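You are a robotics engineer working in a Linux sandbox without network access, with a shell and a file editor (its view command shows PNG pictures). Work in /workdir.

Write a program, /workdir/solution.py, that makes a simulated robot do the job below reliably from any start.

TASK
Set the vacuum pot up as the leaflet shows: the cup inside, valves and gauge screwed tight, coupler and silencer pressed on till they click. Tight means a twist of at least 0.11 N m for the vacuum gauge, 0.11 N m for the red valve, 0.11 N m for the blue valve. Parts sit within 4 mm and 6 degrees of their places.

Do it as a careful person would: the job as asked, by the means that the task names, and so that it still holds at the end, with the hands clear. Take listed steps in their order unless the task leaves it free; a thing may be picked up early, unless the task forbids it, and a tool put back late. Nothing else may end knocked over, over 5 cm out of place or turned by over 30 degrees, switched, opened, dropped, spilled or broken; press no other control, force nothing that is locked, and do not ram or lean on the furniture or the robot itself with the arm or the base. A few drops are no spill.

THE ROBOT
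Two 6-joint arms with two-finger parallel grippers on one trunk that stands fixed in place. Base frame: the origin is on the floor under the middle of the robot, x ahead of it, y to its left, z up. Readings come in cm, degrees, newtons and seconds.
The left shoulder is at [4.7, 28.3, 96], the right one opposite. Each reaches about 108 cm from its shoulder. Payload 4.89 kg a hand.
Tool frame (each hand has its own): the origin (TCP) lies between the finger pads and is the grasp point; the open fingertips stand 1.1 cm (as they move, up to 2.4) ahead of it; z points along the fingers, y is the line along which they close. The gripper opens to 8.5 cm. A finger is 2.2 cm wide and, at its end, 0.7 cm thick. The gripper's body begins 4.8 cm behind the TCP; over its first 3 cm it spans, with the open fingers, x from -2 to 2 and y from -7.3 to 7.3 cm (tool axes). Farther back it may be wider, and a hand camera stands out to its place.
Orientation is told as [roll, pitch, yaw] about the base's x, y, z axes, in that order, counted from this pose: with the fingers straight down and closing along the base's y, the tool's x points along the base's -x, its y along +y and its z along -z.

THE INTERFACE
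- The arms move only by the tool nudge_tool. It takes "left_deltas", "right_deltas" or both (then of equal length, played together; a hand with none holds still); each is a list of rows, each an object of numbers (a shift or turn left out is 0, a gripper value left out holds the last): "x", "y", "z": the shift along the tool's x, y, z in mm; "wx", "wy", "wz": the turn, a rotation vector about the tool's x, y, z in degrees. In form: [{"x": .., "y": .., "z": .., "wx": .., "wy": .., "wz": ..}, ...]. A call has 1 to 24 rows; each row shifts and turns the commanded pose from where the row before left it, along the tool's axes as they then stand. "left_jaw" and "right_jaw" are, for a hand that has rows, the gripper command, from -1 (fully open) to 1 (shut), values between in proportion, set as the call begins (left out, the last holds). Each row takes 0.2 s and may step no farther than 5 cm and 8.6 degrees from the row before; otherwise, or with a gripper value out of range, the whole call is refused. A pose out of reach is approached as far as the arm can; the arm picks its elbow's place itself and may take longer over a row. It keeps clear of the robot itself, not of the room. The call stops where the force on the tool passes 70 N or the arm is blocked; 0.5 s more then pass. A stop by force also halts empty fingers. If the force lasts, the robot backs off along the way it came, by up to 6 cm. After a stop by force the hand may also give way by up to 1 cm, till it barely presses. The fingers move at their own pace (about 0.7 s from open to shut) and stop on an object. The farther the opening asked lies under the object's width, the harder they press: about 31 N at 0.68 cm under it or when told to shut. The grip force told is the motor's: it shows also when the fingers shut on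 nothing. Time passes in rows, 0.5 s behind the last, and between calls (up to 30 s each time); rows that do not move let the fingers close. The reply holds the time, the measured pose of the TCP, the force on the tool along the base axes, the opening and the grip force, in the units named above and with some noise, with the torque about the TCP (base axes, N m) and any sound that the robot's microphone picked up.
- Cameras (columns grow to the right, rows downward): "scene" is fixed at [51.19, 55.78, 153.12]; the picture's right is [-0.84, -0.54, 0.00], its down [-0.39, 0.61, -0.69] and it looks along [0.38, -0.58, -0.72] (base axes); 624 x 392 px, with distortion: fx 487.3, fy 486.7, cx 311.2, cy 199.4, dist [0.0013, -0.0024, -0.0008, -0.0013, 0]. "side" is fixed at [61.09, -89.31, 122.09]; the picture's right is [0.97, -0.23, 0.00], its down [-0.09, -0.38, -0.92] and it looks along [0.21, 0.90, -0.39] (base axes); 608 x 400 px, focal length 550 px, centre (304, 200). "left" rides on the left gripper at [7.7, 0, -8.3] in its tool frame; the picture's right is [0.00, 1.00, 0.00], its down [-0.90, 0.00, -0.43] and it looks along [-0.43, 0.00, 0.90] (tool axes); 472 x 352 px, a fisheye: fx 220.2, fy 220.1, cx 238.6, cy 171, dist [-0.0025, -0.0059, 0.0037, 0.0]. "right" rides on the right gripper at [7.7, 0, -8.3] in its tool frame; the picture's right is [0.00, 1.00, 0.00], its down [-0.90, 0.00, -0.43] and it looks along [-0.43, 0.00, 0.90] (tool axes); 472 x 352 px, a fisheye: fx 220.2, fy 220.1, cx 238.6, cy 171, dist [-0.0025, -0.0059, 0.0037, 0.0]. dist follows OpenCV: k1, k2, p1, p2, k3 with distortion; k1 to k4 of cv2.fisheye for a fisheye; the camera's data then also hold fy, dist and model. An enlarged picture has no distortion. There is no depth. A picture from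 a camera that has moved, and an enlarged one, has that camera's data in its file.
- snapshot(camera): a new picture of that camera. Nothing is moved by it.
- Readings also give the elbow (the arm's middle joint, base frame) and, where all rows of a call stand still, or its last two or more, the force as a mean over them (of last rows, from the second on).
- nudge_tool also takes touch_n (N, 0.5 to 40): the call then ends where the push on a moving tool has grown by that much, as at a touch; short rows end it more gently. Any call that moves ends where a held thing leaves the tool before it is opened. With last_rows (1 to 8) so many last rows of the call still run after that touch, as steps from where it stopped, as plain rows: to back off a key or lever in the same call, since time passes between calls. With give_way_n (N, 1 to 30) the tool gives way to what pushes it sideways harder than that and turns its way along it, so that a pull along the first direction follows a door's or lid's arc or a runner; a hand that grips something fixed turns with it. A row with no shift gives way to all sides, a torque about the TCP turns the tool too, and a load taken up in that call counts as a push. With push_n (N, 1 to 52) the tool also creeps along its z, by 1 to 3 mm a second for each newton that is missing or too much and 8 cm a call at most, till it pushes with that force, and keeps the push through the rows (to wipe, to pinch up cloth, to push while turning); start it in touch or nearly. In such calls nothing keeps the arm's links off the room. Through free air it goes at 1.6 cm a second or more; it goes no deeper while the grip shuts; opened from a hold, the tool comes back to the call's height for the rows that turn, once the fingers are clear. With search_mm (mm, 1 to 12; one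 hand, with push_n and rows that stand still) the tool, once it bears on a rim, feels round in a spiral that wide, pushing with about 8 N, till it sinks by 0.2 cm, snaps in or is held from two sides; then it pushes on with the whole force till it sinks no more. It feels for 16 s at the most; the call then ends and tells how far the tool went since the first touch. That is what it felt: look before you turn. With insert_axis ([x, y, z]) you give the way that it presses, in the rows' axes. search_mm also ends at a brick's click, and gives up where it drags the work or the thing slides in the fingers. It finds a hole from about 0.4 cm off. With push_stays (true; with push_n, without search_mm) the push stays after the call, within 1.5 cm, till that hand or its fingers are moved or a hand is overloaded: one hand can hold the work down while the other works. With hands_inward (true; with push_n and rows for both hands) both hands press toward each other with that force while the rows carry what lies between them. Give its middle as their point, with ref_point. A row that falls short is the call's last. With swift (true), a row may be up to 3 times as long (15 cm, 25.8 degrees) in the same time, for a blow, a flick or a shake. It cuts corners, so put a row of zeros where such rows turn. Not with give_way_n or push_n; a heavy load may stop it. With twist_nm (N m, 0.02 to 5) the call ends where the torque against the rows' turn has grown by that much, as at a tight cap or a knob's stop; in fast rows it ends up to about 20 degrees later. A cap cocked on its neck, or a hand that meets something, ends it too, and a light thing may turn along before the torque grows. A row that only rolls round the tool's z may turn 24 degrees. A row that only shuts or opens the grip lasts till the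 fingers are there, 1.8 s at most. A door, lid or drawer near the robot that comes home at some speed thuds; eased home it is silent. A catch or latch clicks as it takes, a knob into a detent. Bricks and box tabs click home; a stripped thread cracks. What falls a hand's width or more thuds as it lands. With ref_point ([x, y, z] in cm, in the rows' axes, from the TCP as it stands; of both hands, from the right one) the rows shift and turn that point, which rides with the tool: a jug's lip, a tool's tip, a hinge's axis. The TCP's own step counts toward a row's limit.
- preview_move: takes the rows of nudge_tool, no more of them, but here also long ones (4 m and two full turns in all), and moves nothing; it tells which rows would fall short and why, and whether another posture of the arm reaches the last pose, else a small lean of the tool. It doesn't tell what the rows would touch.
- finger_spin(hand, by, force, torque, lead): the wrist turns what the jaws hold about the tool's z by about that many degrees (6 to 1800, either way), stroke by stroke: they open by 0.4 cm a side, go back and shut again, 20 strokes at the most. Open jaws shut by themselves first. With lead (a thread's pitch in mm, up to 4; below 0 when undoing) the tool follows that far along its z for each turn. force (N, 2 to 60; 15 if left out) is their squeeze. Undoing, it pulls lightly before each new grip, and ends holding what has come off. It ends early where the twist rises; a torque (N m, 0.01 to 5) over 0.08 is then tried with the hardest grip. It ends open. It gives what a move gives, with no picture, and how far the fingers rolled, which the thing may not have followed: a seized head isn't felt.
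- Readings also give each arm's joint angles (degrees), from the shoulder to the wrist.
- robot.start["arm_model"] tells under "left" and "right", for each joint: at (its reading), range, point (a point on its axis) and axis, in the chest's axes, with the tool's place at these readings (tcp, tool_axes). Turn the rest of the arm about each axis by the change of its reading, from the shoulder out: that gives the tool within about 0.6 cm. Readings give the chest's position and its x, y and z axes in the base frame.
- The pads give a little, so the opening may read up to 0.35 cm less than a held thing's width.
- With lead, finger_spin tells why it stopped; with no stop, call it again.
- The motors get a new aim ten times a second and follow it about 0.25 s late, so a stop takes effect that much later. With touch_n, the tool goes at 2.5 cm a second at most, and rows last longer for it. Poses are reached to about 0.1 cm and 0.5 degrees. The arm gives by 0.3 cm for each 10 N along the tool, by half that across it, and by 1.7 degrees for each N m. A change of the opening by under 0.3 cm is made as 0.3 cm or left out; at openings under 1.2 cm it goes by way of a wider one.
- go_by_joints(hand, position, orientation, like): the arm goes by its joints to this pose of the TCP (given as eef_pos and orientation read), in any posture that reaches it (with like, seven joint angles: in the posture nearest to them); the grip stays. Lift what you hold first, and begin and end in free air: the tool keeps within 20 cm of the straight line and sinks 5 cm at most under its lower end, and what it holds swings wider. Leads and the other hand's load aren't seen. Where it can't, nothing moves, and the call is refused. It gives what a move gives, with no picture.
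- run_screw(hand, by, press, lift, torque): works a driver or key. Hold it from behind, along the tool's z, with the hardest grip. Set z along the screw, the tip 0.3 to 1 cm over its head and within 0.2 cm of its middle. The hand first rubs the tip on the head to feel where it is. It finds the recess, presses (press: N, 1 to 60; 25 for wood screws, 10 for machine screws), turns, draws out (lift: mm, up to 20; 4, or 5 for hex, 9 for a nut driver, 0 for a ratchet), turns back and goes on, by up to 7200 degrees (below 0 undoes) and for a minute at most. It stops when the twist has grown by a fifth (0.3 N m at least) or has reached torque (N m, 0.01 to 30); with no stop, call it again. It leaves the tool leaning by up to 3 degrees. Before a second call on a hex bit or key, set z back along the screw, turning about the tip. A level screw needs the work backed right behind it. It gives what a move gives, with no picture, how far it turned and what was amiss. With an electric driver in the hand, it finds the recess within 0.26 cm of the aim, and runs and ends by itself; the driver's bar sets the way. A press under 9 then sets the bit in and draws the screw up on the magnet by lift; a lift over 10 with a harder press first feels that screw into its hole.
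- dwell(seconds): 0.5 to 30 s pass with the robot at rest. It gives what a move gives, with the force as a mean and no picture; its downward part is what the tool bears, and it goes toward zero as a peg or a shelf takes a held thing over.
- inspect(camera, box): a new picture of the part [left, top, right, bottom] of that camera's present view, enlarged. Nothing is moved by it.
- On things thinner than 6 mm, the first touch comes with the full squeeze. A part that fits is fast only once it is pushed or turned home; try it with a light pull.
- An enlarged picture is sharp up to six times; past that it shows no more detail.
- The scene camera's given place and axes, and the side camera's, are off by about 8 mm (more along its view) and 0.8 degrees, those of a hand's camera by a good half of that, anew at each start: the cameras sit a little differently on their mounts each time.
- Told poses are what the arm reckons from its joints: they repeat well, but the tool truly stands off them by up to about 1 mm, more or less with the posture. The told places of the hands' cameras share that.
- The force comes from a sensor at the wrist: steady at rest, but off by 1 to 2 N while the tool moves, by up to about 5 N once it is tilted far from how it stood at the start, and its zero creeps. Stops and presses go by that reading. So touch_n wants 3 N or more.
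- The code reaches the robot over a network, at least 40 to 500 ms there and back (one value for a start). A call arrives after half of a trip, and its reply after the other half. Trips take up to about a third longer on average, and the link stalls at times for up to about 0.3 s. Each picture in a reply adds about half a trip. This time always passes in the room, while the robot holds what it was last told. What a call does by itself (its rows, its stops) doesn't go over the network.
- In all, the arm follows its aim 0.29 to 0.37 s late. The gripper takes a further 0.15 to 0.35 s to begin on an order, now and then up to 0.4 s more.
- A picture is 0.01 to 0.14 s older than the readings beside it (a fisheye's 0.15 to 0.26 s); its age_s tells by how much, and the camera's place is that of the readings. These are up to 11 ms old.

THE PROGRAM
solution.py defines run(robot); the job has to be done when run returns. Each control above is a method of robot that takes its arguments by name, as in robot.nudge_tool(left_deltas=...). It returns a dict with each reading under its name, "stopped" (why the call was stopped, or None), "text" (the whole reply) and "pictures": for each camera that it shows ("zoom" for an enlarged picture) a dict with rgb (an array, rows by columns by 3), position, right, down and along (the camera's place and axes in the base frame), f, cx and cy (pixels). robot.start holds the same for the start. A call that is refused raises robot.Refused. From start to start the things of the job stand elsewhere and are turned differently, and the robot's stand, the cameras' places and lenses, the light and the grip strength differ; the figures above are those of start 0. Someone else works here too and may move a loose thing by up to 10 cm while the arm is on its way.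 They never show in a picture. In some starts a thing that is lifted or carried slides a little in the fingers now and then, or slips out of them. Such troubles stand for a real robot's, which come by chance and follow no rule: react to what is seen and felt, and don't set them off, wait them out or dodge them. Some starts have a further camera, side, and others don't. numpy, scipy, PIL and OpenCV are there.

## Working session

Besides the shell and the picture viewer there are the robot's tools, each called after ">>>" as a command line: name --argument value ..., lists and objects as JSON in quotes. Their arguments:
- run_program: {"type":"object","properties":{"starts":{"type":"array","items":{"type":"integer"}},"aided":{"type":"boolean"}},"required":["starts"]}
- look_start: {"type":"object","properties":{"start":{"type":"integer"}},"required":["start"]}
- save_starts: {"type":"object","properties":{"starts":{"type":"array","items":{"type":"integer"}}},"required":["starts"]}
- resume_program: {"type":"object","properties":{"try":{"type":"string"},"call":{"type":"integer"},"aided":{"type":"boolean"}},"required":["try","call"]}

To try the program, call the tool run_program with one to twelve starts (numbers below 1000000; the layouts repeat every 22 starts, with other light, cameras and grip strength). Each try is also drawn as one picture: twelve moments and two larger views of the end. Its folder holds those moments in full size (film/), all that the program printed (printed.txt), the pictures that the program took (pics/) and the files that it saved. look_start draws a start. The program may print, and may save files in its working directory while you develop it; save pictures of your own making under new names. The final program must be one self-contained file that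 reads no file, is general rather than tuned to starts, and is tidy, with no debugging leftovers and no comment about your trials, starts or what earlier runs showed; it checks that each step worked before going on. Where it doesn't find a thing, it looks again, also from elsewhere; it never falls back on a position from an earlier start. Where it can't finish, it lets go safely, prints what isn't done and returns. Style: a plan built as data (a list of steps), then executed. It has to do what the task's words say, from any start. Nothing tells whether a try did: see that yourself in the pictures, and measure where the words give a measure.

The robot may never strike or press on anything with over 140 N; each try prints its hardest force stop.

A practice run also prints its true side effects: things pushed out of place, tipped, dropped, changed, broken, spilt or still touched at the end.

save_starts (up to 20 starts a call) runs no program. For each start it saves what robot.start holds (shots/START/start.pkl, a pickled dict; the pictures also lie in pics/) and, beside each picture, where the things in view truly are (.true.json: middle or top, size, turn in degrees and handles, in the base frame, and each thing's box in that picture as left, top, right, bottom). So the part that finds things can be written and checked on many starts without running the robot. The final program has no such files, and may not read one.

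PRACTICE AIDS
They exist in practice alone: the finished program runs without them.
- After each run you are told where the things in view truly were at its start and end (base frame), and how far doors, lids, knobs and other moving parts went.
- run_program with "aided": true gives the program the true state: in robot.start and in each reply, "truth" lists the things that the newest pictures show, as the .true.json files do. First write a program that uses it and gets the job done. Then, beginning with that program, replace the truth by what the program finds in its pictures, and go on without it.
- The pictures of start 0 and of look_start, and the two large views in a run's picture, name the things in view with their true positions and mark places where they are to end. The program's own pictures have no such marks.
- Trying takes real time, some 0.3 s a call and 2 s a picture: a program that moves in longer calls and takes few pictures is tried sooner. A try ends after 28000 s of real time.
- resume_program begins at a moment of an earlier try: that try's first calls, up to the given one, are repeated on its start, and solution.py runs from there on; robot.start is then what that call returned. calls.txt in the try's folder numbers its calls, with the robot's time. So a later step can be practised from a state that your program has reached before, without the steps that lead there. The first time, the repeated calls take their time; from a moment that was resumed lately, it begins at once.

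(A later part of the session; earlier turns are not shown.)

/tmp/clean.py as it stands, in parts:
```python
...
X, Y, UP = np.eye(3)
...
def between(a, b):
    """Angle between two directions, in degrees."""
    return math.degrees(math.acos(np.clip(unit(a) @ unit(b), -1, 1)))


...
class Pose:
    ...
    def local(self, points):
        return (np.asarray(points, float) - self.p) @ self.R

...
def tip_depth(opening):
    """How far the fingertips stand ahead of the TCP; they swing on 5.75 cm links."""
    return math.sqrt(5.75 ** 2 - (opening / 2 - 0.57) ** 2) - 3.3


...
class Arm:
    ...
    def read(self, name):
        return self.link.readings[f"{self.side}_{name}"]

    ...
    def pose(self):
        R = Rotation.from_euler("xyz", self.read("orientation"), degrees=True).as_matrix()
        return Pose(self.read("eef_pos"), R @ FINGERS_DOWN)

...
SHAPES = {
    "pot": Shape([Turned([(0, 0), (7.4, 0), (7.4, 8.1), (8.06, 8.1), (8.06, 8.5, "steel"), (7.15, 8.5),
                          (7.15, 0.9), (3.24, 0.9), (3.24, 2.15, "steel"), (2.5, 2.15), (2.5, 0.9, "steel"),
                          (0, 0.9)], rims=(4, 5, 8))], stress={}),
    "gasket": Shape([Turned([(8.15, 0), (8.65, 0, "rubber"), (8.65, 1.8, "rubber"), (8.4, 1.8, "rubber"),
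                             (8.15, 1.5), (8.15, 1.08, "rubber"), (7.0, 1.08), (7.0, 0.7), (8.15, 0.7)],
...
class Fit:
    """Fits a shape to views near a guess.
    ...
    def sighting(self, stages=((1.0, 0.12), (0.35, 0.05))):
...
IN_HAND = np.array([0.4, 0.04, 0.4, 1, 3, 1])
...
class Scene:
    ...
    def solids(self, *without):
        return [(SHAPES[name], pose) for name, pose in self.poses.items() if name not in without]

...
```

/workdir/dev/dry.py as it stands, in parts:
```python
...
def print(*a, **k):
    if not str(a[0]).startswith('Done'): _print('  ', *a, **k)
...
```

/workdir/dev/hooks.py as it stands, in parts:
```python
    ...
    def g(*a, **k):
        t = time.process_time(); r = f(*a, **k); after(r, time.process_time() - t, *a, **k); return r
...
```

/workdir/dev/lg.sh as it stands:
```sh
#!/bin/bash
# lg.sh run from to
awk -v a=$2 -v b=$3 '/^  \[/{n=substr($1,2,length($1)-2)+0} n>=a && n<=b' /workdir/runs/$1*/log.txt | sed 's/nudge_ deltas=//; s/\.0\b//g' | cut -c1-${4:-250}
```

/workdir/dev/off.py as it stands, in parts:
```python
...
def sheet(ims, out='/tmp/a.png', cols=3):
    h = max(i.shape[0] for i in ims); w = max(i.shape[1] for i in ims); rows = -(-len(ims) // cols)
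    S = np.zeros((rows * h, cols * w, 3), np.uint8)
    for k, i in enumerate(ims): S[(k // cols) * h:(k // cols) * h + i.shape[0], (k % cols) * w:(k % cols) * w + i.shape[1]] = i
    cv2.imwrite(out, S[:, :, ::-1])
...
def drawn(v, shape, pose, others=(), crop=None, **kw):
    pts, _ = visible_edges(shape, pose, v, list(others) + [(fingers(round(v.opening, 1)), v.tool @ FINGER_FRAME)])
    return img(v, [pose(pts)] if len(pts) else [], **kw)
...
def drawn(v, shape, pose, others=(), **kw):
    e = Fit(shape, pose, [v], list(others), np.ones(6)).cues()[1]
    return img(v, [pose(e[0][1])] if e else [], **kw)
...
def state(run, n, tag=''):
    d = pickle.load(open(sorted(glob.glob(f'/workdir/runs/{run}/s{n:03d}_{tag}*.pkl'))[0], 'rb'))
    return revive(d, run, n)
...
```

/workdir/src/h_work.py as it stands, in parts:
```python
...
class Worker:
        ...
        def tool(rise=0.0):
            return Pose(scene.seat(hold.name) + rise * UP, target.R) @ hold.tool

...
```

>>> run_program --starts '[45,47,49,50,53,54,55,60]' --aided false

```text
start 45: the program ran to its end; ended at 1729 s after 743 calls; force stops 0; side effects: none; picture: runs/026_start45/film.png
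truly, at the start (base frame, cm): vacuum pot middle [90.0, -0.4, 78.2], turned -97.0 degrees; silicone cup middle [75.6, 16.8, 77.0], turned -89.0 degrees; gasket middle [93.9, 24.2, 74.9], turned -96.0 degrees; pot lid middle [90.3, -21.6, 75.8], turned -84.0 degrees; red valve middle [74.9, 22.1, 75.0], turned -19.0 degrees; blue valve middle [76.4, -12.4, 75.9], turned 83.0 degrees; vacuum gauge middle [70.9, 10.6, 75.9], turned 174.0 degrees; hose coupler middle [70.7, -27.5, 75.0], turned 137.0 degrees; silencer middle [69.4, -10.8, 74.8], turned 135.0 degrees; fittings board middle [75.3, -7.0, 74.9], turned -90.0 degrees; thumb nut middle [87.5, 62.0, 85.3], turned -90.0 degrees
truly, at the end (base frame, cm): vacuum pot middle [86.0, 31.2, 78.2], turned -99.0 degrees; silicone cup middle [86.0, 31.1, 77.9], turned -90.0 degrees; gasket middle [86.0, 31.3, 82.7], turned -94.0 degrees; pot lid middle [86.0, 31.4, 84.7], turned -26.0 degrees; red valve middle [88.7, 27.5, 87.3], turned 60.0 degrees; blue valve middle [81.4, 31.3, 87.3], turned -149.0 degrees; vacuum gauge middle [102.2, 25.7, 75.9], turned 133.0 degrees; hose coupler middle [70.7, -27.5, 75.0], turned 137.0 degrees; silencer middle [69.4, -10.8, 74.8], turned 135.0 degrees
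[172] Trouble with the red valve tight on the red stud: the red valve slipped out of the fingers.
[312] Trouble with the gauge tight on the black stud: the gauge does not sit right.
[349] Trouble with the red valve tight on the red stud: the red valve slipped out of the fingers.
[440] Trouble with the gauge tight on the black stud: the gauge is not to be seen.
[608] Trouble with the gauge tight on the black stud: the gauge is not to be seen.
[685] Trouble with the gauge tight on the black stud: no hold was found for the gauge.
[713] Trouble with the gauge tight on the black stud: no hold was found for the gauge.
[741] Trouble with the gauge tight on the black stud: no hold was found for the gauge.
[743] NOT DONE: the gauge tight on the black stud.
[743] NOT DONE: the silencer clicked onto the blue valve.
[743] NOT DONE: the coupler clicked onto the red valve.
[743] END cpu 583

start 47: the program ran to its end; ended at 1695 s after 762 calls; force stops 0; side effects: none; picture: runs/026_start47/film.png
truly, at the start (base frame, cm): vacuum pot middle [84.4, -3.7, 78.2], turned -87.0 degrees; silicone cup middle [66.8, 6.7, 77.0], turned -137.0 degrees; gasket middle [83.4, 26.4, 74.9], turned -5.0 degrees; pot lid middle [86.3, -29.2, 75.8], turned 75.0 degrees; red valve middle [69.9, -22.9, 76.0], turned 128.0 degrees; blue valve middle [66.0, -33.4, 75.0], turned 98.0 degrees; vacuum gauge middle [66.1, 24.9, 76.7], turned 26.0 degrees; hose coupler middle [64.5, -24.6, 75.2], turned -159.0 degrees; silencer middle [71.2, -17.7, 75.3], turned 97.0 degrees; fittings board middle [67.1, -13.7, 74.9], turned -82.0 degrees
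truly, at the end (base frame, cm): vacuum pot middle [77.7, -1.8, 78.2], turned -87.0 degrees; silicone cup middle [77.8, -1.9, 77.9], turned -138.0 degrees; gasket middle [77.8, -1.9, 82.7], turned 6.0 degrees; pot lid middle [77.7, -1.8, 84.7], turned -26.0 degrees; red valve middle [80.3, -5.3, 87.3], turned 154.0 degrees; blue valve middle [73.3, -1.8, 87.3], turned 171.0 degrees; vacuum gauge middle [79.7, 2.2, 87.3], turned 24.0 degrees; hose coupler middle [80.2, -5.6, 91.1], turned -136.0 degrees; silencer middle [73.2, -2.1, 90.6], turned 95.0 degrees; thumb nut middle [77.5, 57.0, 85.3], turned -90.0 degrees; clogged roller middle [77.5, 57.0, 80.7], turned -90.0 degrees; scrap tray middle [70.0, 69.0, 75.6], turned -90.0 degrees
[54] Trouble with the cup in the pot: the cup has moved.
[152] Trouble with the lid in the gasket: the lid slipped out of the fingers.
[762] END cpu 256

start 49: the program ran to its end; ended at 1448 s after 617 calls; force stops 0; side effects: none; picture: runs/026_start49/film.png
truly, at the start (base frame, cm): vacuum pot middle [97.0, 3.5, 78.2], turned -83.0 degrees; silicone cup middle [72.3, 25.3, 77.0], turned -134.0 degrees; gasket middle [95.1, 31.0, 74.9], turned -85.0 degrees; pot lid middle [93.6, -18.7, 75.8], turned 44.0 degrees; red valve middle [71.8, 3.2, 75.6], turned 180.0 degrees; blue valve middle [84.1, 13.9, 75.0], turned 19.0 degrees; vacuum gauge middle [73.2, 11.0, 77.6], turned -128.0 degrees; hose coupler middle [79.6, -9.8, 75.0], turned 26.0 degrees; silencer middle [75.6, -22.6, 74.8], turned -96.0 degrees; fittings board middle [75.3, -2.0, 74.9], turned -90.0 degrees; thumb nut middle [87.5, 67.0, 85.3], turned -90.0 degrees
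truly, at the end (base frame, cm): vacuum pot middle [88.2, 36.8, 78.2], turned -82.0 degrees; silicone cup middle [88.2, 36.6, 77.9], turned -162.0 degrees; gasket middle [88.1, 36.8, 82.7], turned -86.0 degrees; pot lid middle [88.0, 36.8, 84.7], turned -18.0 degrees; red valve middle [90.9, 33.7, 87.3], turned -155.0 degrees; blue valve middle [83.6, 36.1, 87.3], turned 176.0 degrees; vacuum gauge middle [89.4, 41.1, 87.3], turned -129.0 degrees; hose coupler middle [91.0, 33.5, 91.1], turned -114.0 degrees; silencer middle [83.6, 35.9, 90.6], turned 113.0 degrees
[63] Trouble with the cup in the pot: the cup has slid too far in the fingers.
[617] END cpu 260

start 50: the program ran to its end; ended at 1299 s after 502 calls; force stops 0; side effects: none; picture: runs/026_start50/film.png
truly, at the start (base frame, cm): vacuum pot middle [83.4, -7.4, 78.2], turned -87.0 degrees; silicone cup middle [64.7, 5.3, 77.0], turned -175.0 degrees; gasket middle [82.8, 13.1, 74.9], turned 92.0 degrees; pot lid middle [83.0, -29.7, 75.8], turned -173.0 degrees; red valve middle [64.2, 12.3, 75.0], turned -96.0 degrees; blue valve middle [67.9, 19.5, 75.0], turned 75.0 degrees; vacuum gauge middle [67.8, -10.2, 77.6], turned 81.0 degrees; hose coupler middle [59.2, -8.0, 75.0], turned 148.0 degrees; silencer middle [59.8, -2.1, 74.8], turned 146.0 degrees; thumb nut middle [77.5, 57.0, 85.3], turned -90.0 degrees; clogged roller middle [77.5, 57.0, 80.7], turned -90.0 degrees; fittings board middle [66.4, -14.9, 74.9], turned -92.0 degrees
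truly, at the end (base frame, cm): vacuum pot middle [83.4, -12.8, 78.2], turned -87.0 degrees; silicone cup middle [83.4, -12.7, 77.9], turned -174.0 degrees; gasket middle [83.4, -12.9, 82.7], turned 92.0 degrees; pot lid middle [83.3, -13.0, 84.7], turned -28.0 degrees; red valve middle [85.6, -16.5, 87.3], turned -150.0 degrees; blue valve middle [79.1, -13.2, 87.3], turned 87.0 degrees; vacuum gauge middle [85.4, -9.0, 87.3], turned 77.0 degrees; hose coupler middle [85.7, -16.8, 91.1], turned -150.0 degrees; silencer middle [78.8, -13.2, 90.6], turned 88.0 degrees; thumb nut middle [77.5, 57.0, 85.3], turned -90.0 degrees; clogged roller middle [77.5, 57.0, 80.7], turned -90.0 degrees; scrap tray middle [70.0, 69.0, 75.6], turned -90.0 degrees
[502] END cpu 224

start 53: the program ran to its end; ended at 1307 s after 505 calls; force stops 0; side effects: none; picture: runs/026_start53/film.png
truly, at the start (base frame, cm): vacuum pot middle [85.3, 5.6, 78.2], turned -92.0 degrees; silicone cup middle [70.0, 28.7, 77.0], turned 179.0 degrees; gasket middle [88.0, 32.7, 74.9], turned 21.0 degrees; pot lid middle [90.0, -16.7, 75.8], turned 126.0 degrees; red valve middle [74.3, -15.8, 75.0], turned 143.0 degrees; blue valve middle [66.4, -11.2, 75.3], turned -142.0 degrees; vacuum gauge middle [70.0, 13.2, 77.6], turned -102.0 degrees; hose coupler middle [65.7, 5.8, 75.0], turned 80.0 degrees; silencer middle [67.5, -18.9, 74.8], turned -19.0 degrees; fittings board middle [70.3, 3.0, 74.9], turned -90.0 degrees
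truly, at the end (base frame, cm): vacuum pot middle [84.3, 21.2, 78.2], turned -91.0 degrees; silicone cup middle [84.3, 21.1, 77.9], turned 180.0 degrees; gasket middle [84.3, 21.3, 82.7], turned 21.0 degrees; pot lid middle [84.2, 21.4, 84.7], turned 5.0 degrees; red valve middle [88.3, 19.8, 87.3], turned 177.0 degrees; blue valve middle [80.3, 18.9, 87.3], turned -106.0 degrees; vacuum gauge middle [73.7, 24.3, 75.9], turned -120.0 degrees; hose coupler middle [65.7, 5.8, 75.0], turned 80.0 degrees; silencer middle [67.5, -18.9, 74.8], turned -19.0 degrees; thumb nut middle [82.5, 72.0, 85.3], turned -90.0 degrees
[361] Trouble with the gauge tight on the black stud: the gauge slipped out of the fingers.
[391] Trouble with the gauge tight on the black stud: no hold was found for the gauge.
[419] Trouble with the gauge tight on the black stud: no hold was found for the gauge.
[447] Trouble with the gauge tight on the black stud: no hold was found for the gauge.
[475] Trouble with the gauge tight on the black stud: no hold was found for the gauge.
[503] Trouble with the gauge tight on the black stud: no hold was found for the gauge.
[505] NOT DONE: the gauge tight on the black stud.
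[505] NOT DONE: the silencer clicked onto the blue valve.
[505] NOT DONE: the coupler clicked onto the red valve.
[505] END cpu 298

start 54: the program ran to its end; ended at 1487 s after 614 calls; force stops 0; side effects: none; picture: runs/026_start54/film.png
truly, at the start (base frame, cm): vacuum pot middle [86.8, 7.4, 78.2], turned -1.0 degrees; silicone cup middle [64.4, 36.3, 77.0], turned -36.0 degrees; gasket middle [80.6, 38.6, 74.9], turned 102.0 degrees; pot lid middle [81.6, -13.7, 75.8], turned 155.0 degrees; red valve middle [74.3, 20.1, 75.0], turned -42.0 degrees; blue valve middle [72.7, 0.6, 75.0], turned 161.0 degrees; vacuum gauge middle [60.5, 17.5, 76.7], turned 178.0 degrees; hose coupler middle [66.5, -20.0, 75.0], turned -134.0 degrees; silencer middle [63.2, -18.4, 74.8], turned 110.0 degrees; fittings board middle [65.3, 3.0, 74.9], turned -90.0 degrees
truly, at the end (base frame, cm): vacuum pot middle [86.5, 29.2, 78.2], turned 0.0 degrees; silicone cup middle [86.5, 29.1, 77.9], turned -35.0 degrees; gasket middle [86.5, 29.2, 82.7], turned 103.0 degrees; pot lid middle [86.4, 29.1, 84.7], turned -8.0 degrees; red valve middle [89.9, 26.6, 87.3], turned -176.0 degrees; blue valve middle [82.5, 27.3, 87.3], turned 68.0 degrees; vacuum gauge middle [87.0, 33.5, 87.3], turned -178.0 degrees; hose coupler middle [89.9, 26.3, 91.1], turned -173.0 degrees; silencer middle [82.2, 27.4, 90.6], turned 116.0 degrees; thumb nut middle [77.5, 72.0, 85.3], turned -90.0 degrees; clogged roller middle [77.5, 72.0, 80.7], turned -90.0 degrees
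[170] Trouble with the red valve tight on the red stud: the red valve slipped out of the fingers.
[614] END cpu 261

start 55: the program ran to its end; ended at 1585 s after 614 calls; force stops 0; side effects: none; picture: runs/026_start55/film.png
truly, at the start (base frame, cm): vacuum pot middle [85.3, 0.4, 78.2], turned -93.0 degrees; silicone cup middle [63.5, 16.3, 77.0], turned -143.0 degrees; gasket middle [82.8, 29.4, 74.9], turned 30.0 degrees; pot lid middle [87.7, -18.7, 75.8], turned 91.0 degrees; red valve middle [60.1, 5.4, 75.0], turned 69.0 degrees; blue valve middle [66.8, 9.1, 75.4], turned 114.0 degrees; vacuum gauge middle [65.6, -27.7, 76.7], turned -82.0 degrees; hose coupler middle [70.3, -15.7, 75.0], turned 8.0 degrees; silencer middle [75.8, -11.3, 74.8], turned 167.0 degrees; fittings board middle [65.3, -7.0, 74.9], turned -90.0 degrees; thumb nut middle [77.5, 62.0, 85.3], turned -90.0 degrees; clogged roller middle [77.5, 62.0, 80.7], turned -90.0 degrees
truly, at the end (base frame, cm): vacuum pot middle [84.0, 20.1, 78.2], turned -97.0 degrees; silicone cup middle [84.1, 20.0, 77.9], turned -148.0 degrees; gasket middle [84.0, 20.1, 82.7], turned 39.0 degrees; pot lid middle [84.0, 20.0, 84.7], turned -14.0 degrees; red valve middle [87.0, 17.1, 87.3], turned -136.0 degrees; blue valve middle [79.8, 19.0, 87.3], turned 136.0 degrees; vacuum gauge middle [85.1, 24.4, 87.3], turned -82.0 degrees; hose coupler middle [87.2, 16.9, 91.1], turned -165.0 degrees; silencer middle [79.6, 18.8, 90.6], turned 136.0 degrees; thumb nut middle [77.5, 62.0, 85.3], turned -90.0 degrees; clogged roller middle [77.5, 62.0, 80.7], turned -90.0 degrees; scrap tray middle [70.0, 74.0, 75.6], turned -90.0 degrees
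[284] Trouble with the blue valve tight on the blue stud: the blue valve did not get tight.
[614] END cpu 274

start 60: the program ran to its end; ended at 1328 s after 553 calls; force stops 0; side effects: none; picture: runs/026_start60/film.png
truly, at the start (base frame, cm): vacuum pot middle [84.7, -1.9, 78.2], turned -106.0 degrees; silicone cup middle [66.9, 23.0, 77.0], turned 139.0 degrees; gasket middle [86.3, 22.7, 74.9], turned -100.0 degrees; pot lid middle [84.4, -28.4, 75.8], turned -31.0 degrees; red valve middle [67.4, -35.1, 75.0], turned -109.0 degrees; blue valve middle [62.0, 10.2, 75.0], turned 16.0 degrees; vacuum gauge middle [60.4, -13.2, 76.7], turned 1.0 degrees; hose coupler middle [60.0, -29.0, 75.0], turned -159.0 degrees; silencer middle [68.3, -8.7, 75.7], turned 68.0 degrees; thumb nut middle [77.5, 57.0, 85.3], turned -90.0 degrees; clogged roller middle [77.5, 57.0, 80.7], turned -90.0 degrees; fittings board middle [68.6, -3.7, 74.9], turned -90.0 degrees
truly, at the end (base frame, cm): vacuum pot middle [85.8, -19.5, 78.2], turned -106.0 degrees; silicone cup middle [85.8, -19.3, 77.9], turned 139.0 degrees; gasket middle [85.7, -19.5, 82.7], turned -103.0 degrees; pot lid middle [85.6, -19.5, 84.7], turned -23.0 degrees; red valve middle [88.1, -23.0, 87.3], turned -111.0 degrees; blue valve middle [81.3, -19.9, 87.3], turned 134.0 degrees; vacuum gauge middle [87.3, -15.4, 87.3], turned -3.0 degrees; hose coupler middle [88.3, -23.1, 91.1], turned -132.0 degrees; silencer middle [81.1, -20.1, 90.6], turned 43.0 degrees; thumb nut middle [77.5, 57.0, 85.3], turned -90.0 degrees; clogged roller middle [77.5, 57.0, 80.7], turned -90.0 degrees; scrap tray middle [70.0, 69.0, 75.6], turned -90.0 degrees
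[407] Trouble with the coupler clicked onto the red valve: the coupler has moved.
[553] END cpu 295
```

```bash
cd /workdir; grep -n -E "TROUBLE|PRINT|PLAN|(SEARCH|EXAMINE) gauge" runs/026_start53/log.txt | sed -n '17,42p' | cut -c1-200; dev/lg.sh 026_start53 355 361 250
```

```text
238:PLAN blue valve right cost 0.88 chord 1.9 w 2.8 open 4.0 tilt 41/65 roll -23/148 slack 17.3/4.9 room 0.60/1.31 [0.29 1.76 2.82] to [80.6  18.88 84.86] 3s
332:PRINT Done: the blue valve tight on the blue stud. (call 345, cpu 144)
333:PLAN gauge left cost 0.03 chord 1.8 w 5.0 open 6.2 tilt 0/0 roll 1/13 slack 22.1/10.9 room 0.57/1.95 [0.   0.   5.42] to [83.84 25.89 84.86] 2s
339:EXAMINE gauge [70.01 13.15 77.71] t0 0.71+0.97 moved 0.15 v351 v353
340:PLAN gauge left cost 0.03 chord 1.8 w 5.0 open 6.2 tilt 0/0 roll 1/12 slack 22.2/10.9 room 0.57/1.95 [0.   0.   5.42] to [83.85 25.85 84.86] 1s
349:TROUBLE the gauge slipped out of the fingers @ check_load<move<pick<seat<run<run
350:PRINT Trouble with the gauge tight on the black stud: the gauge slipped out of the fingers. (call 361, cpu 154)
362:SEARCH gauge [73.76 24.25 75.9 ] t68 0.57+0.75 21s
365:PLAN gauge NONE 1s
372:EXAMINE gauge [73.7  24.29 75.92] t68 0.65+0.73 moved 0.08 v389 v391
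373:PLAN gauge NONE 1s
374:PLAN gauge NONE 0s
375:PLAN gauge NONE 1s
376:TROUBLE no hold was found for the gauge @ prepare<seat<run<run<<module><_run_code
377:PRINT Trouble with the gauge tight on the black stud: no hold was found for the gauge. (call 391, cpu 203)
387:SEARCH gauge [73.71 24.25 75.9 ] t68 0.66+0.73 1s
390:PLAN gauge NONE 1s
397:EXAMINE gauge [73.69 24.28 75.92] t68 0.62+0.74 moved 0.04 v417 v419
398:PLAN gauge NONE 1s
399:PLAN gauge NONE 0s
400:PLAN gauge NONE 1s
401:TROUBLE no hold was found for the gauge @ prepare<seat<run<run<<module><_run_code
402:PRINT Trouble with the gauge tight on the black stud: no hold was found for the gauge. (call 419, cpu 228)
412:SEARCH gauge [73.74 24.29 75.91] t68 0.49+0.73 13s
415:PLAN gauge NONE 1s
422:EXAMINE gauge [73.7  24.27 75.95] t68 0.65+0.75 moved 0.07 v445 v447
  [355] 936.6 L nudge_ left=5 [69.97, 13.17, 84.27] [0, 0, -15] F [-0.4, 0.5, 0.3] M [-0.05, -0.07, -0.01] w 6.25 0.1 | 
CONFIRM gauge [70.01 13.17 77.58] t0 v356
  [357] 939.6 L nudge_ left=3 [69.97, 13.15, 82.82] [0, 0, -15] F [0, -0.1, -0.3] M [0.05, -0.01, 0] w 6.25 0 | 
  [358] 942.2 L nudge_ left=8 touch_n=5 [70.01, 13.14, 80.21] [0, 0, -15] F [-0.3, 0.3, 0.3] M [-0.04, -0.07, 0] w 6.25 0 | 
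  [359] 944.4 L nudge_ left=1 jaw=1 [70.01, 13.13, 80.24] [0.1, 0, -15] F [-0.2, 0.2, 0.2] M [0, -0.04, 0.01] w 4.95 43.1 | 
  [360] 945.8 L nudge_ left=2 [70.01, 13.14, 80.24] [0.1, 0, -15] F [0.1, 0.3, 0.3] M [-0.02, 0.01, 0] w 4.95 43.8 | 
  [361] 947.6 L nudge_ left=5 [69.98, 13.15, 82.72] [0.1, -0.1, -15] F [-0.3, 0.5, -0.6] M [-0.08, -0.05, -0.01] w 3.25 1.8 | stopped in row 5 (left hand): the held thing left the tool; the commanded pose is now the measured one
TROUBLE the gauge slipped out of the fingers @ check_load<move<pick<seat<run<run
PRINT Trouble with the gauge tight on the black stud: the gauge slipped out of the fingers. (call 361, cpu 154)
```

```bash
cd /workdir; grep -n -E "TROUBLE|PRINT|PLAN|SLIDE|(SEARCH|EXAMINE) (gauge|red)" runs/026_start45/log.txt | sed -n '13,90p' | cut -c1-170
```

```text
127:PRINT Done: the lid in the gasket. (call 134, cpu 74)
128:SLIDE left [90.07 -0.47 74.02] [-4. 32.  0.] [] cost 2.8 chord 1.7 10s
133:SLIDE left [90.17 -0.41 74.02] [-4. 32.  0.] [] cost 2.8 chord 1.7 8s
150:PRINT Done: the pot within reach. (call 156, cpu 97)
151:PLAN red valve left cost 0.69 chord 1.8 w 2.8 open 4.0 tilt 34/55 roll 91/5 slack 6.3/23.2 room 0.49/0.92 [0.09 1.61 3.71] to [88.59 27.74 84.92] 4s
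157:EXAMINE red valve [74.93 22.09 75.15] t91 0.58+0.80 moved 0.15 v162 v164
158:PLAN red valve left cost 0.82 chord 1.5 w 2.8 open 4.0 tilt 35/55 roll 90/3 slack 5.5/24.7 room 0.57/0.83 [-0.    1.74  3.8 ] to [88.59 27.76 84.92] 5s
167:TROUBLE the red valve slipped out of the fingers @ check_load<move<pick<seat<run<run
168:PRINT Trouble with the red valve tight on the red stud: the red valve slipped out of the fingers. (call 172, cpu 110)
180:SEARCH gauge [70.95 10.64 75.95] t68 0.69+0.80 0s
181:SEARCH red valve [75.36 21.63 75.01] t89 0.65+0.84 1s
185:PLAN blue valve right cost 1.22 chord 0.8 w 2.8 open 4.0 tilt 25/65 roll 15/1 slack 5.2/5.3 room 0.45/1.80 [-0.41  2.15  3.61] to [81.49 31.05 84.92] 1s
193:PLAN blue valve right cost 1.27 chord 0.8 w 2.8 open 4.0 tilt 25/65 roll 15/-3 slack 5.1/6.0 room 0.44/1.79 [-0.21  2.18  3.61] to [81.44 30.92 84.92] 1s
262:PRINT Done: the blue valve tight on the blue stud. (call 275, cpu 142)
263:PLAN gauge left cost 0.43 chord 1.8 w 5.0 open 6.2 tilt 34/35 roll -36/4 slack 11.6/23.1 room 0.57/1.53 [-0.73  0.19  5.18] to [87.93 35.42 84.92] 3s
269:EXAMINE gauge [70.98 10.65 76.06] t68 0.47+0.81 moved 0.10 v281 v283
270:PLAN gauge left cost 0.43 chord 1.8 w 5.0 open 6.2 tilt 34/35 roll -36/3 slack 11.7/23.0 room 0.57/1.54 [-0.73  0.18  5.18] to [87.94 35.44 84.92] 1s
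291:EXAMINE gauge [88.58 35.56 87.36] t19 0.30+0.27 moved 0.74 v303 v306
295:EXAMINE gauge [88.12 35.72 87.47] t9 0.27+0.27 moved 0.44 v309 v312
296:TROUBLE the gauge does not sit right @ seat<run<run<<module><_run_code<_run_module_as_main
297:PRINT Trouble with the gauge tight on the black stud: the gauge does not sit right. (call 312, cpu 167)
308:SEARCH gauge NONE 0.00+0.00 12s
309:SEARCH red valve [75.42 21.62 75.06] t90 0.65+0.82 1s
312:PLAN red valve left cost 1.29 chord 1.2 w 2.8 open 4.0 tilt 34/55 roll -88/-51 slack 5.9/3.2 room 0.57/0.96 [-0.3   1.84  3.88] to [88.44 27.62 84.92] 5s
319:EXAMINE red valve [75.47 21.62 75.12] t90 0.62+0.77 moved 0.09 v339 v341
320:PLAN red valve left cost 1.37 chord 1.5 w 2.8 open 4.0 tilt 35/55 roll -88/-50 slack 5.8/2.6 room 0.57/0.93 [-0.22  1.72  3.8 ] to [88.54 27.64 84.92] 5s
329:TROUBLE the red valve slipped out of the fingers @ check_load<move<pick<seat<run<run
330:PRINT Trouble with the red valve tight on the red stud: the red valve slipped out of the fingers. (call 349, cpu 213)
342:SEARCH gauge NONE 0.00+0.00 14s
343:SEARCH red valve [75.75 21.35 75.  ] t92 0.66+0.84 2s
350:EXAMINE gauge [88.03 35.49 87.65] t0 0.16+0.21 moved 0.10 v374 v377
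354:EXAMINE gauge [87.81 35.57 87.64] t0 0.10+0.16 moved 0.20 v380 v383
364:SEARCH gauge NONE 0.00+0.00 11s
365:SEARCH red valve [75.71 21.36 75.07] t90 0.66+0.79 1s
377:SEARCH gauge NONE 0.00+0.00 10s
378:SEARCH red valve [75.77 21.35 75.04] t90 0.65+0.85 1s
390:SEARCH gauge NONE 0.00+0.00 12s
391:SEARCH red valve [75.73 21.34 75.06] t90 0.65+0.84 1s
394:TROUBLE the gauge is not to be seen @ find<seat<run<run<<module><_run_code
395:PRINT Trouble with the gauge tight on the black stud: the gauge is not to be seen. (call 440, cpu 319)
405:SEARCH gauge NONE 0.00+0.00 14s
406:SEARCH red valve [75.73 21.34 75.07] t90 0.66+0.81 1s
409:PLAN red valve left cost 1.19 chord 1.5 w 2.8 open 4.0 tilt 35/55 roll -83/-51 slack 6.0/3.3 room 0.57/0.98 [-0.26  1.72  3.8 ] to [88.5  27.62 84.92] 3s
415:EXAMINE red valve [75.8  21.37 75.11] t90 0.63+0.78 moved 0.09 v465 v467
416:PLAN red valve left cost 1.29 chord 1.5 w 2.8 open 4.0 tilt 35/55 roll -83/-50 slack 6.0/2.8 room 0.57/0.95 [-0.23  1.72  3.8 ] to [88.52 27.66 84.92] 3s
437:EXAMINE red valve [88.71 27.53 87.68] t1 0.51+0.84 moved 0.09 v487 v490
484:EXAMINE red valve [88.77 27.5  87.42] t1 0.52+0.81 moved 0.20 v536 v539
485:PRINT Done: the red valve tight on the red stud. (call 539, cpu 367)
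489:EXAMINE gauge [88.18 35.82 87.32] t11 0.19+0.29 moved 0.55 v542 v545
493:EXAMINE gauge [88.51 35.25 87.66] t0 0.14+0.17 moved 0.53 v548 v551
503:SEARCH gauge NONE 0.00+0.00 13s
515:SEARCH gauge NONE 0.00+0.00 14s
527:SEARCH gauge NONE 0.00+0.00 16s
530:TROUBLE the gauge is not to be seen @ find<seat<run<run<<module><_run_code
531:PRINT Trouble with the gauge tight on the black stud: the gauge is not to be seen. (call 608, cpu 459)
541:SEARCH gauge NONE 0.00+0.00 9s
547:EXAMINE gauge [88.2  35.73 87.3 ] t9 0.16+0.29 moved 0.52 v630 v633
551:EXAMINE gauge [87.85 35.53 87.62] t0 0.12+0.16 moved 0.19 v636 v639
561:SEARCH gauge NONE 0.00+0.00 11s
573:SEARCH gauge [102.29  25.71  75.95] t68 0.57+0.82 5s
576:PLAN gauge NONE 0s
582:EXAMINE gauge [102.27  25.73  76.08] t68 0.61+0.79 moved 0.11 v683 v685
583:PLAN gauge NONE 0s
584:PLAN gauge NONE 0s
585:PLAN gauge NONE 0s
586:TROUBLE no hold was found for the gauge @ prepare<seat<run<run<<module><_run_code
587:PRINT Trouble with the gauge tight on the black stud: no hold was found for the gauge. (call 685, cpu 536)
597:SEARCH gauge [102.26  25.71  75.95] t68 0.63+0.85 1s
600:PLAN gauge NONE 0s
607:EXAMINE gauge [102.25  25.72  76.1 ] t68 0.61+0.83 moved 0.14 v711 v713
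608:PLAN gauge NONE 0s
609:PLAN gauge NONE 0s
610:PLAN gauge NONE 0s
611:TROUBLE no hold was found for the gauge @ prepare<seat<run<run<<module><_run_code
612:PRINT Trouble with the gauge tight on the black stud: no hold was found for the gauge. (call 713, cpu 559)
622:SEARCH gauge [102.27  25.72  75.95] t68 0.55+0.89 1s
625:PLAN gauge NONE 0s
632:EXAMINE gauge [102.25  25.74  76.1 ] t68 0.61+0.80 moved 0.15 v739 v741
```

```bash
cd /workdir; dev/lg.sh 026_start45 286 302 290; cat dev/off.py
```

```text
  [287] 684.6 L nudge_ left=3 [72.85, 13.54, 79.59] [-16.8, 31.2, 33] F [0.4, 1.1, 0.1] M [-0.16, 0.03, 0.04] w 6.19 0.1 | 
  [288] 687 L nudge_ left=8 touch_n=5 [72.21, 12.27, 77.55] [-16.8, 31.2, 33] F [0.2, 1.3, 0.5] M [-0.15, -0.01, 0.07] w 6.19 0.1 | 
  [289] 689.2 L nudge_ left=1 jaw=1 [72.2, 12.28, 77.55] [-16.6, 31.3, 33.1] F [-0.3, 1.1, 0.7] M [-0.13, -0.07, 0.1] w 4.96 38.1 | 
  [290] 690.4 L nudge_ left=2 [72.2, 12.28, 77.55] [-16.6, 31.3, 33.1] F [-0.2, 1, 0.6] M [-0.1, -0.06, 0.07] w 4.96 38.5 | 
  [291] 693 L nudge_ left=5 [72.17, 12.25, 80.03] [-16.6, 31.2, 33.1] F [-0.1, 1.1, -1] M [-0.16, -0.04, 0.06] w 4.63 38.1 | 
  [292] 698.8 L nudge_ left=24 [87.23, 35.44, 92.6] [0.3, -34.6, 0.8] F [-0.8, 1.4, -1.4] M [-0.22, -0.17, -0.09] w 4.63 38.1 | 
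CONFIRM lid [85.97 31.38 84.72] t0 v293
INHAND True before gauge [87.96 35.46 90.15] t0 | after gauge [88.74 35.51 89.6 ] t2 v294
  [295] 702.5 L nudge_ left=3 [86.24, 35.4, 93.09] [-1.2, -36.9, 1.7] F [-0.7, 1.6, -1.6] M [-0.23, -0.18, -0.11] w 4.63 37.9 | 
  [296] 704.3 L nudge_ left=5 touch_n=6 [86.36, 35.36, 91.84] [-1.2, -36.9, 1.7] F [-1, 1.4, -1.6] M [-0.21, -0.21, -0.09] w 4.63 37.9 | 
  [297] 706.7 L nudge_ left=11 touch_n=4 [86.35, 35.5, 90.77] [-0.6, -37.3, 0.8] F [-0.8, 1.2, 0] M [-0.19, -0.21, -0.08] w 4.63 37.8 | stopped in row 9 (left hand): the force on the tool changed by as much as was asked; the commanded pose now lies on the row's line, as far along as the to
  [298] 708.1 L nudge_ left=1 jaw=-0.46 [86.35, 35.5, 90.77] [-0.6, -37.3, 0.8] F [-1, 1.6, -0.3] M [-0.24, -0.2, -0.11] w 6.24 0 | heard: thud
  [299] 709.9 L nudge_ left=5 [83.97, 35.5, 93.94] [-0.6, -37.3, 0.8] F [-1, 1.7, -0.6] M [-0.23, -0.22, -0.12] w 6.24 0 | 
  [300] 712 L nudge_ left=5 [83.97, 35.88, 97.74] [0, -14.1, -4.4] F [-0.6, 1, -0.4] M [-0.18, -0.12, -0.06] w 6.24 0.1 | 
  [301] 713.6 L nudge_ left=1 jaw=-1 [83.97, 35.88, 97.74] [0, -14.1, -4.4] F [-0.4, 0.9, -0.1] M [-0.17, -0.08, -0.05] w 8.52 0.1 | 
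import glob, sys
exec(''.join(open(f).read() for f in sorted(glob.glob('/workdir/src/[a-y]_*.py'))))
import pickle, time
np.set_printoptions(suppress=True, linewidth=200, precision=3)
def load(f, mount=None):
    d = pickle.load(open(f, 'rb'))
    if 'png' in d['pic']: d['pic']['rgb'] = cv2.imdecode(d['pic']['png'], 1)
    v = View(d['pic'], d['side'], Pose(*d['tool']), d['opening'], d['mount'] if mount is None else mount, d.get('cast', np.zeros(3))); v.d = d; v.name = f.split('/')[-1][:-4]
    return v
def ring(c, r, n=60, a0=0, a1=360):
    a = np.radians(a0 + (np.arange(n) + .5) * (a1 - a0) / n)
    return np.array(c) + r * np.stack([np.cos(a), np.sin(a), 0 * a], 1), np.stack([-np.sin(a), np.cos(a), 0 * a], 1)
def img(v, pts=(), gain=1.4, sc=1.0, col=(255, 255, 0), label=None):
    im = cv2.resize(np.clip(v.rgb * gain, 0, 255).astype(np.uint8), None, fx=sc, fy=sc, interpolation=cv2.INTER_CUBIC if sc > 1 else cv2.INTER_AREA)
    for P in pts:
        for p in (v.project(P) + .5) * sc - .5: cv2.circle(im, tuple(np.round(np.clip(p, -1e3, 1e4) * 16).astype(int)), 12, col, -1, cv2.LINE_AA, 4)
    cv2.putText(im, label or getattr(v, 'name', ''), (3, 12), 0, .42, (255, 255, 255))
    return im
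def sheet(ims, out='/tmp/a.png', cols=3):
    h = max(i.shape[0] for i in ims); w = max(i.shape[1] for i in ims); rows = -(-len(ims) // cols)
    S = np.zeros((rows * h, cols * w, 3), np.uint8)
    for k, i in enumerate(ims): S[(k // cols) * h:(k // cols) * h + i.shape[0], (k % cols) * w:(k % cols) * w + i.shape[1]] = i
    cv2.imwrite(out, S[:, :, ::-1])
def plane(v, O, U, W, ru, rw, px, step=.5, gain=1.4):
    a = np.arange(ru[0], ru[1], px); b = np.arange(rw[0], rw[1], px)
    im = np.clip(sample(v.rgb, v.project(np.array(O, float) + a[None, :, None] * np.array(U) + b[:, None, None] * np.array(W))) * gain, 0, 255).astype(np.uint8); ov = im.copy()
    for a in np.arange(np.ceil(ru[0] / step) * step, ru[1], step):
        x = int(round((a - ru[0]) / px)); cv2.line(ov, (x, 0), (x, im.shape[0]), (255, 255, 0), 1); cv2.putText(im, '%g' % round(a, 2), (x + 2, 10), 0, .35, (255, 255, 0))
    for a in np.arange(np.ceil(rw[0] / step) * step, rw[1], step):
        y = int(round((a - rw[0]) / px)); cv2.line(ov, (0, y), (im.shape[1], y), (255, 255, 0), 1); cv2.putText(im, '%g' % round(a, 2), (0, y - 2), 0, .35, (255, 255, 0))
    return cv2.addWeighted(im, .78, ov, .22, 0)
def runviews(n, pat='*'): return [load(f) for f in sorted(glob.glob(f'/workdir/runs/{n}*/v*{pat}.pkl'))]

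NAMES = {'pot': 'vacuum pot', 'gasket': 'gasket', 'lid': 'pot lid', 'cup': 'silicone cup', 'gauge': 'vacuum gauge', 'red valve': 'red valve', 'blue valve': 'blue valve', 'silencer': 'silencer', 'coupler': 'hose coupler', 'board': 'fittings board'}
def views(n, run='006'):
    vs = runviews(f'{run}_start{n}'); m = {v.d['side']: v.d['mount'] for v in vs}
    for v in vs: v.remount(m[v.d['side']])
    if run == '006':
        for side in m:
            c = colour_cast([v for v in vs if v.d['side'] == side and v.name.endswith('sur')][1])
            for v in vs:
                if v.d['side'] == side: v.tints -= np.float32(c); v.cast = c
    return vs
def drawn(v, shape, pose, others=(), crop=None, **kw):
    pts, _ = visible_edges(shape, pose, v, list(others) + [(fingers(round(v.opening, 1)), v.tool @ FINGER_FRAME)])
    return img(v, [pose(pts)] if len(pts) else [], **kw)
def boxmid(name, pose):
    h = SHAPES[name].hull; return pose((h.min(0) + h.max(0)) / 2)
def drawn(v, shape, pose, others=(), **kw):
    e = Fit(shape, pose, [v], list(others), np.ones(6)).cues()[1]
    return img(v, [pose(e[0][1])] if e else [], **kw)
def V(run, name): return load(glob.glob(f'/workdir/runs/{run}*/{name}.pkl')[0]) if '_' in run else None
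def state(run, n, tag=''):
    d = pickle.load(open(sorted(glob.glob(f'/workdir/runs/{run}/s{n:03d}_{tag}*.pkl'))[0], 'rb'))
    return revive(d, run, n)
def revive(d, run, n):
    ups = [f for f in sorted(glob.glob(f'/workdir/runs/{run}/s*_update.pkl')) if int(f.split('/')[-1][1:].split('_')[0]) <= n]
    t = Table.__new__(Table); t.__dict__.update(pickle.load(open(ups[-1], 'rb'))['table'])
    sc = Scene(t); sc.poses = {k: Pose(*v) for k, v in d['poses'].items()}; sc.mounted = d['mounted']; sc.home = d['home']
    d['scene'] = sc; d['V'] = [load(f'/workdir/runs/{run}/{v}.pkl') for v in d.get('views', [])]
    for k in ('guess', 'found'):
        if k in d: d[k] = Pose(*d[k])
    return d
def states(pattern, tag):
    for f in sorted(glob.glob(f'/workdir/runs/{pattern}/s*_{tag}*.pkl')):
        run, n = f.split('/')[-2], int(f.split('/')[-1][1:].split('_')[0])
        d = revive(pickle.load(open(f, 'rb')), run, n); d['id'] = f'{run}:{n}'; yield d
```

View /workdir/runs/026_start45/film.png

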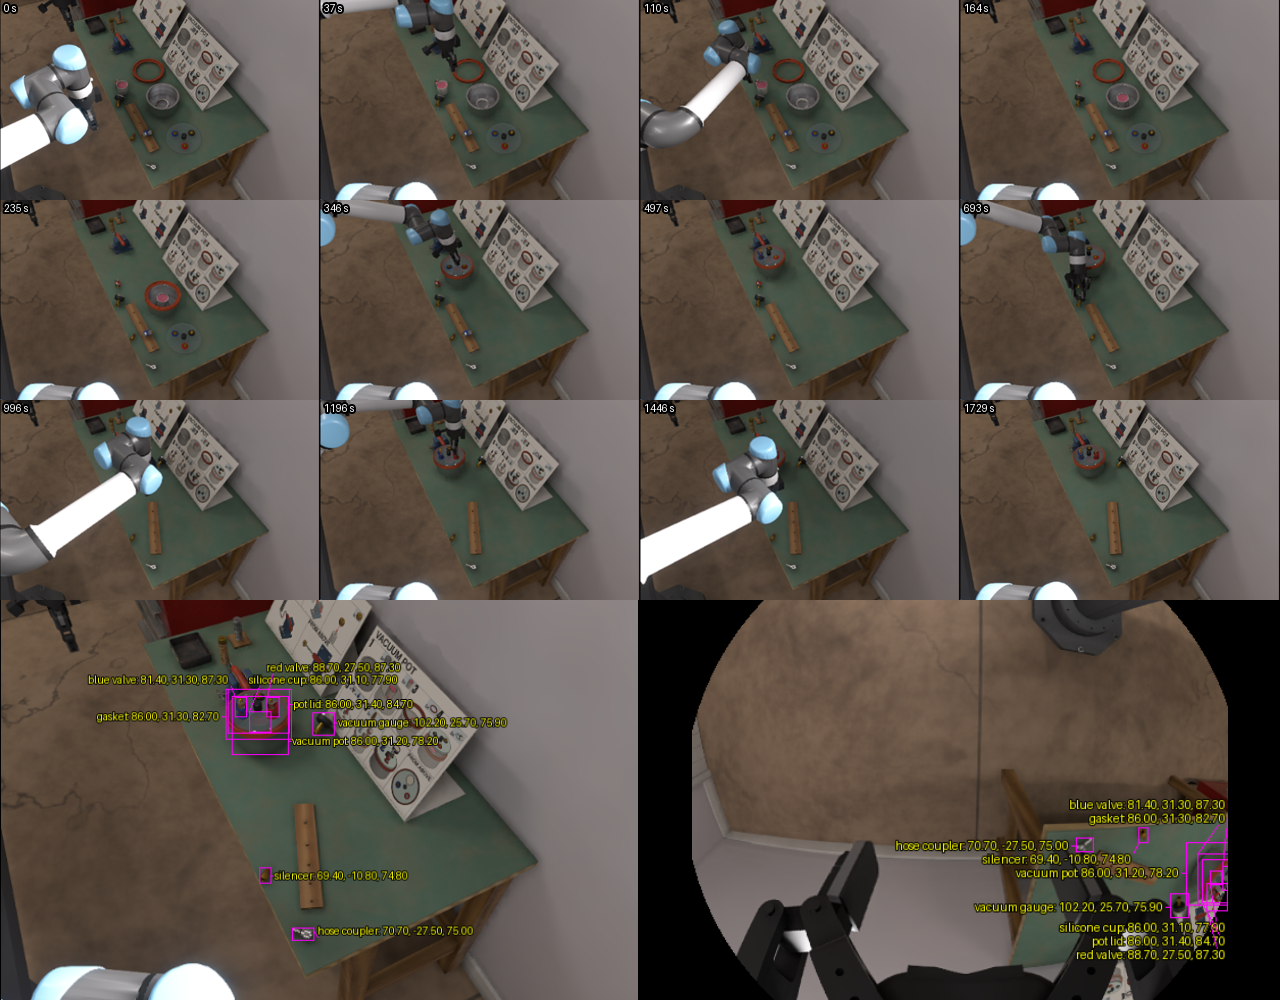

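```bash
cd /workdir/dev; export OMP_NUM_THREADS=1; cat > x.py <<'EOF'
exec(open('off.py').read())
d=state('026_start45',293,'inhand'); v=d['V'][0]; g=d['guess']; sh=SHAPES['gauge']; sc=d['scene']
ims=[drawn(v,sh,g,label='guess')]
for wide in (1,2,3):
    s=Fit(sh,g,[v],sc.solids('gauge'),IN_HAND*[wide,1,wide,1,wide**2,1],v.tool.R,hues=0).sighting()
    print(wide,s.outline,s.colour,v.tool.local(s.pose(sh.middle))-v.tool.local(g(sh.middle)),between(s.pose.axis,UP), v.tool.local(s.pose(4.5*UP)), tip_depth(v.opening))
    if wide<3: ims.append(drawn(v,sh,s.pose,label=f'wide{wide} {s.outline:.2f}'))
for run,n in (('026_start53',391),('026_start45',685)):
    d=state(run,n,'examinegau')
    ims+= [drawn(v,sh,d['found']) for v in d['V'][:1]]
    print(d['found'].p,d['found'].axis,{k:p.p.round(1) for k,p in d['scene'].poses.items()})
sheet([cv2.resize(i,(400,400)) for i in ims])
EOF
python3 x.py
```

```text
1 0.6386554621848739 0.4876900188626439 [-0.326  0.027  0.89 ] 2.4653634972922123 [-0.602  0.003  1.903] 2.1788205847609214
2 0.8064516129032258 0.5090420278399919 [-1.107  0.065  1.694] 1.856539274888444 [-1.356  0.028  2.687] 2.1788205847609214
3 0.8142292490118577 0.4963135240831438 [-1.119  0.065  1.706] 1.8498361488986177 [-1.366  0.028  2.699] 2.1788205847609214
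[72.409 22.129 74.887] [0.473 0.795 0.381] {'pot': array([84.3, 21.4, 74. ]), 'gasket': array([84.2, 21.4, 81.8]), 'lid': array([84.3, 21.4, 82.9]), 'cup': array([84.3, 21.4, 74.9]), 'red valve': array([88.3, 19.5, 84.6]), 'blue valve': array([80.6, 18.8, 84.6]), 'board': array([70.3,  3. , 74. ]), 'gauge': array([72.5, 22.1, 74.9]), 'silencer': array([ 68.1, -17.3,  75. ]), 'coupler': array([65.3,  3.6, 75. ])}
[99.958 24.717 75.058] [0.85  0.37  0.375] {'pot': array([86.1, 31.3, 74. ]), 'gasket': array([86.1, 31.4, 81.8]), 'lid': array([86. , 31.4, 82.9]), 'cup': array([86.3, 31.3, 74.9]), 'blue valve': array([81.6, 31. , 84.6]), 'red valve': array([88.5, 27.6, 84.6]), 'board': array([80.8, -9.8, 74. ]), 'gauge': array([100. ,  24.7,  74.9]), 'silencer': array([ 68.3, -12. ,  75.1]), 'coupler': array([ 72.5, -29. ,  75. ])}
```

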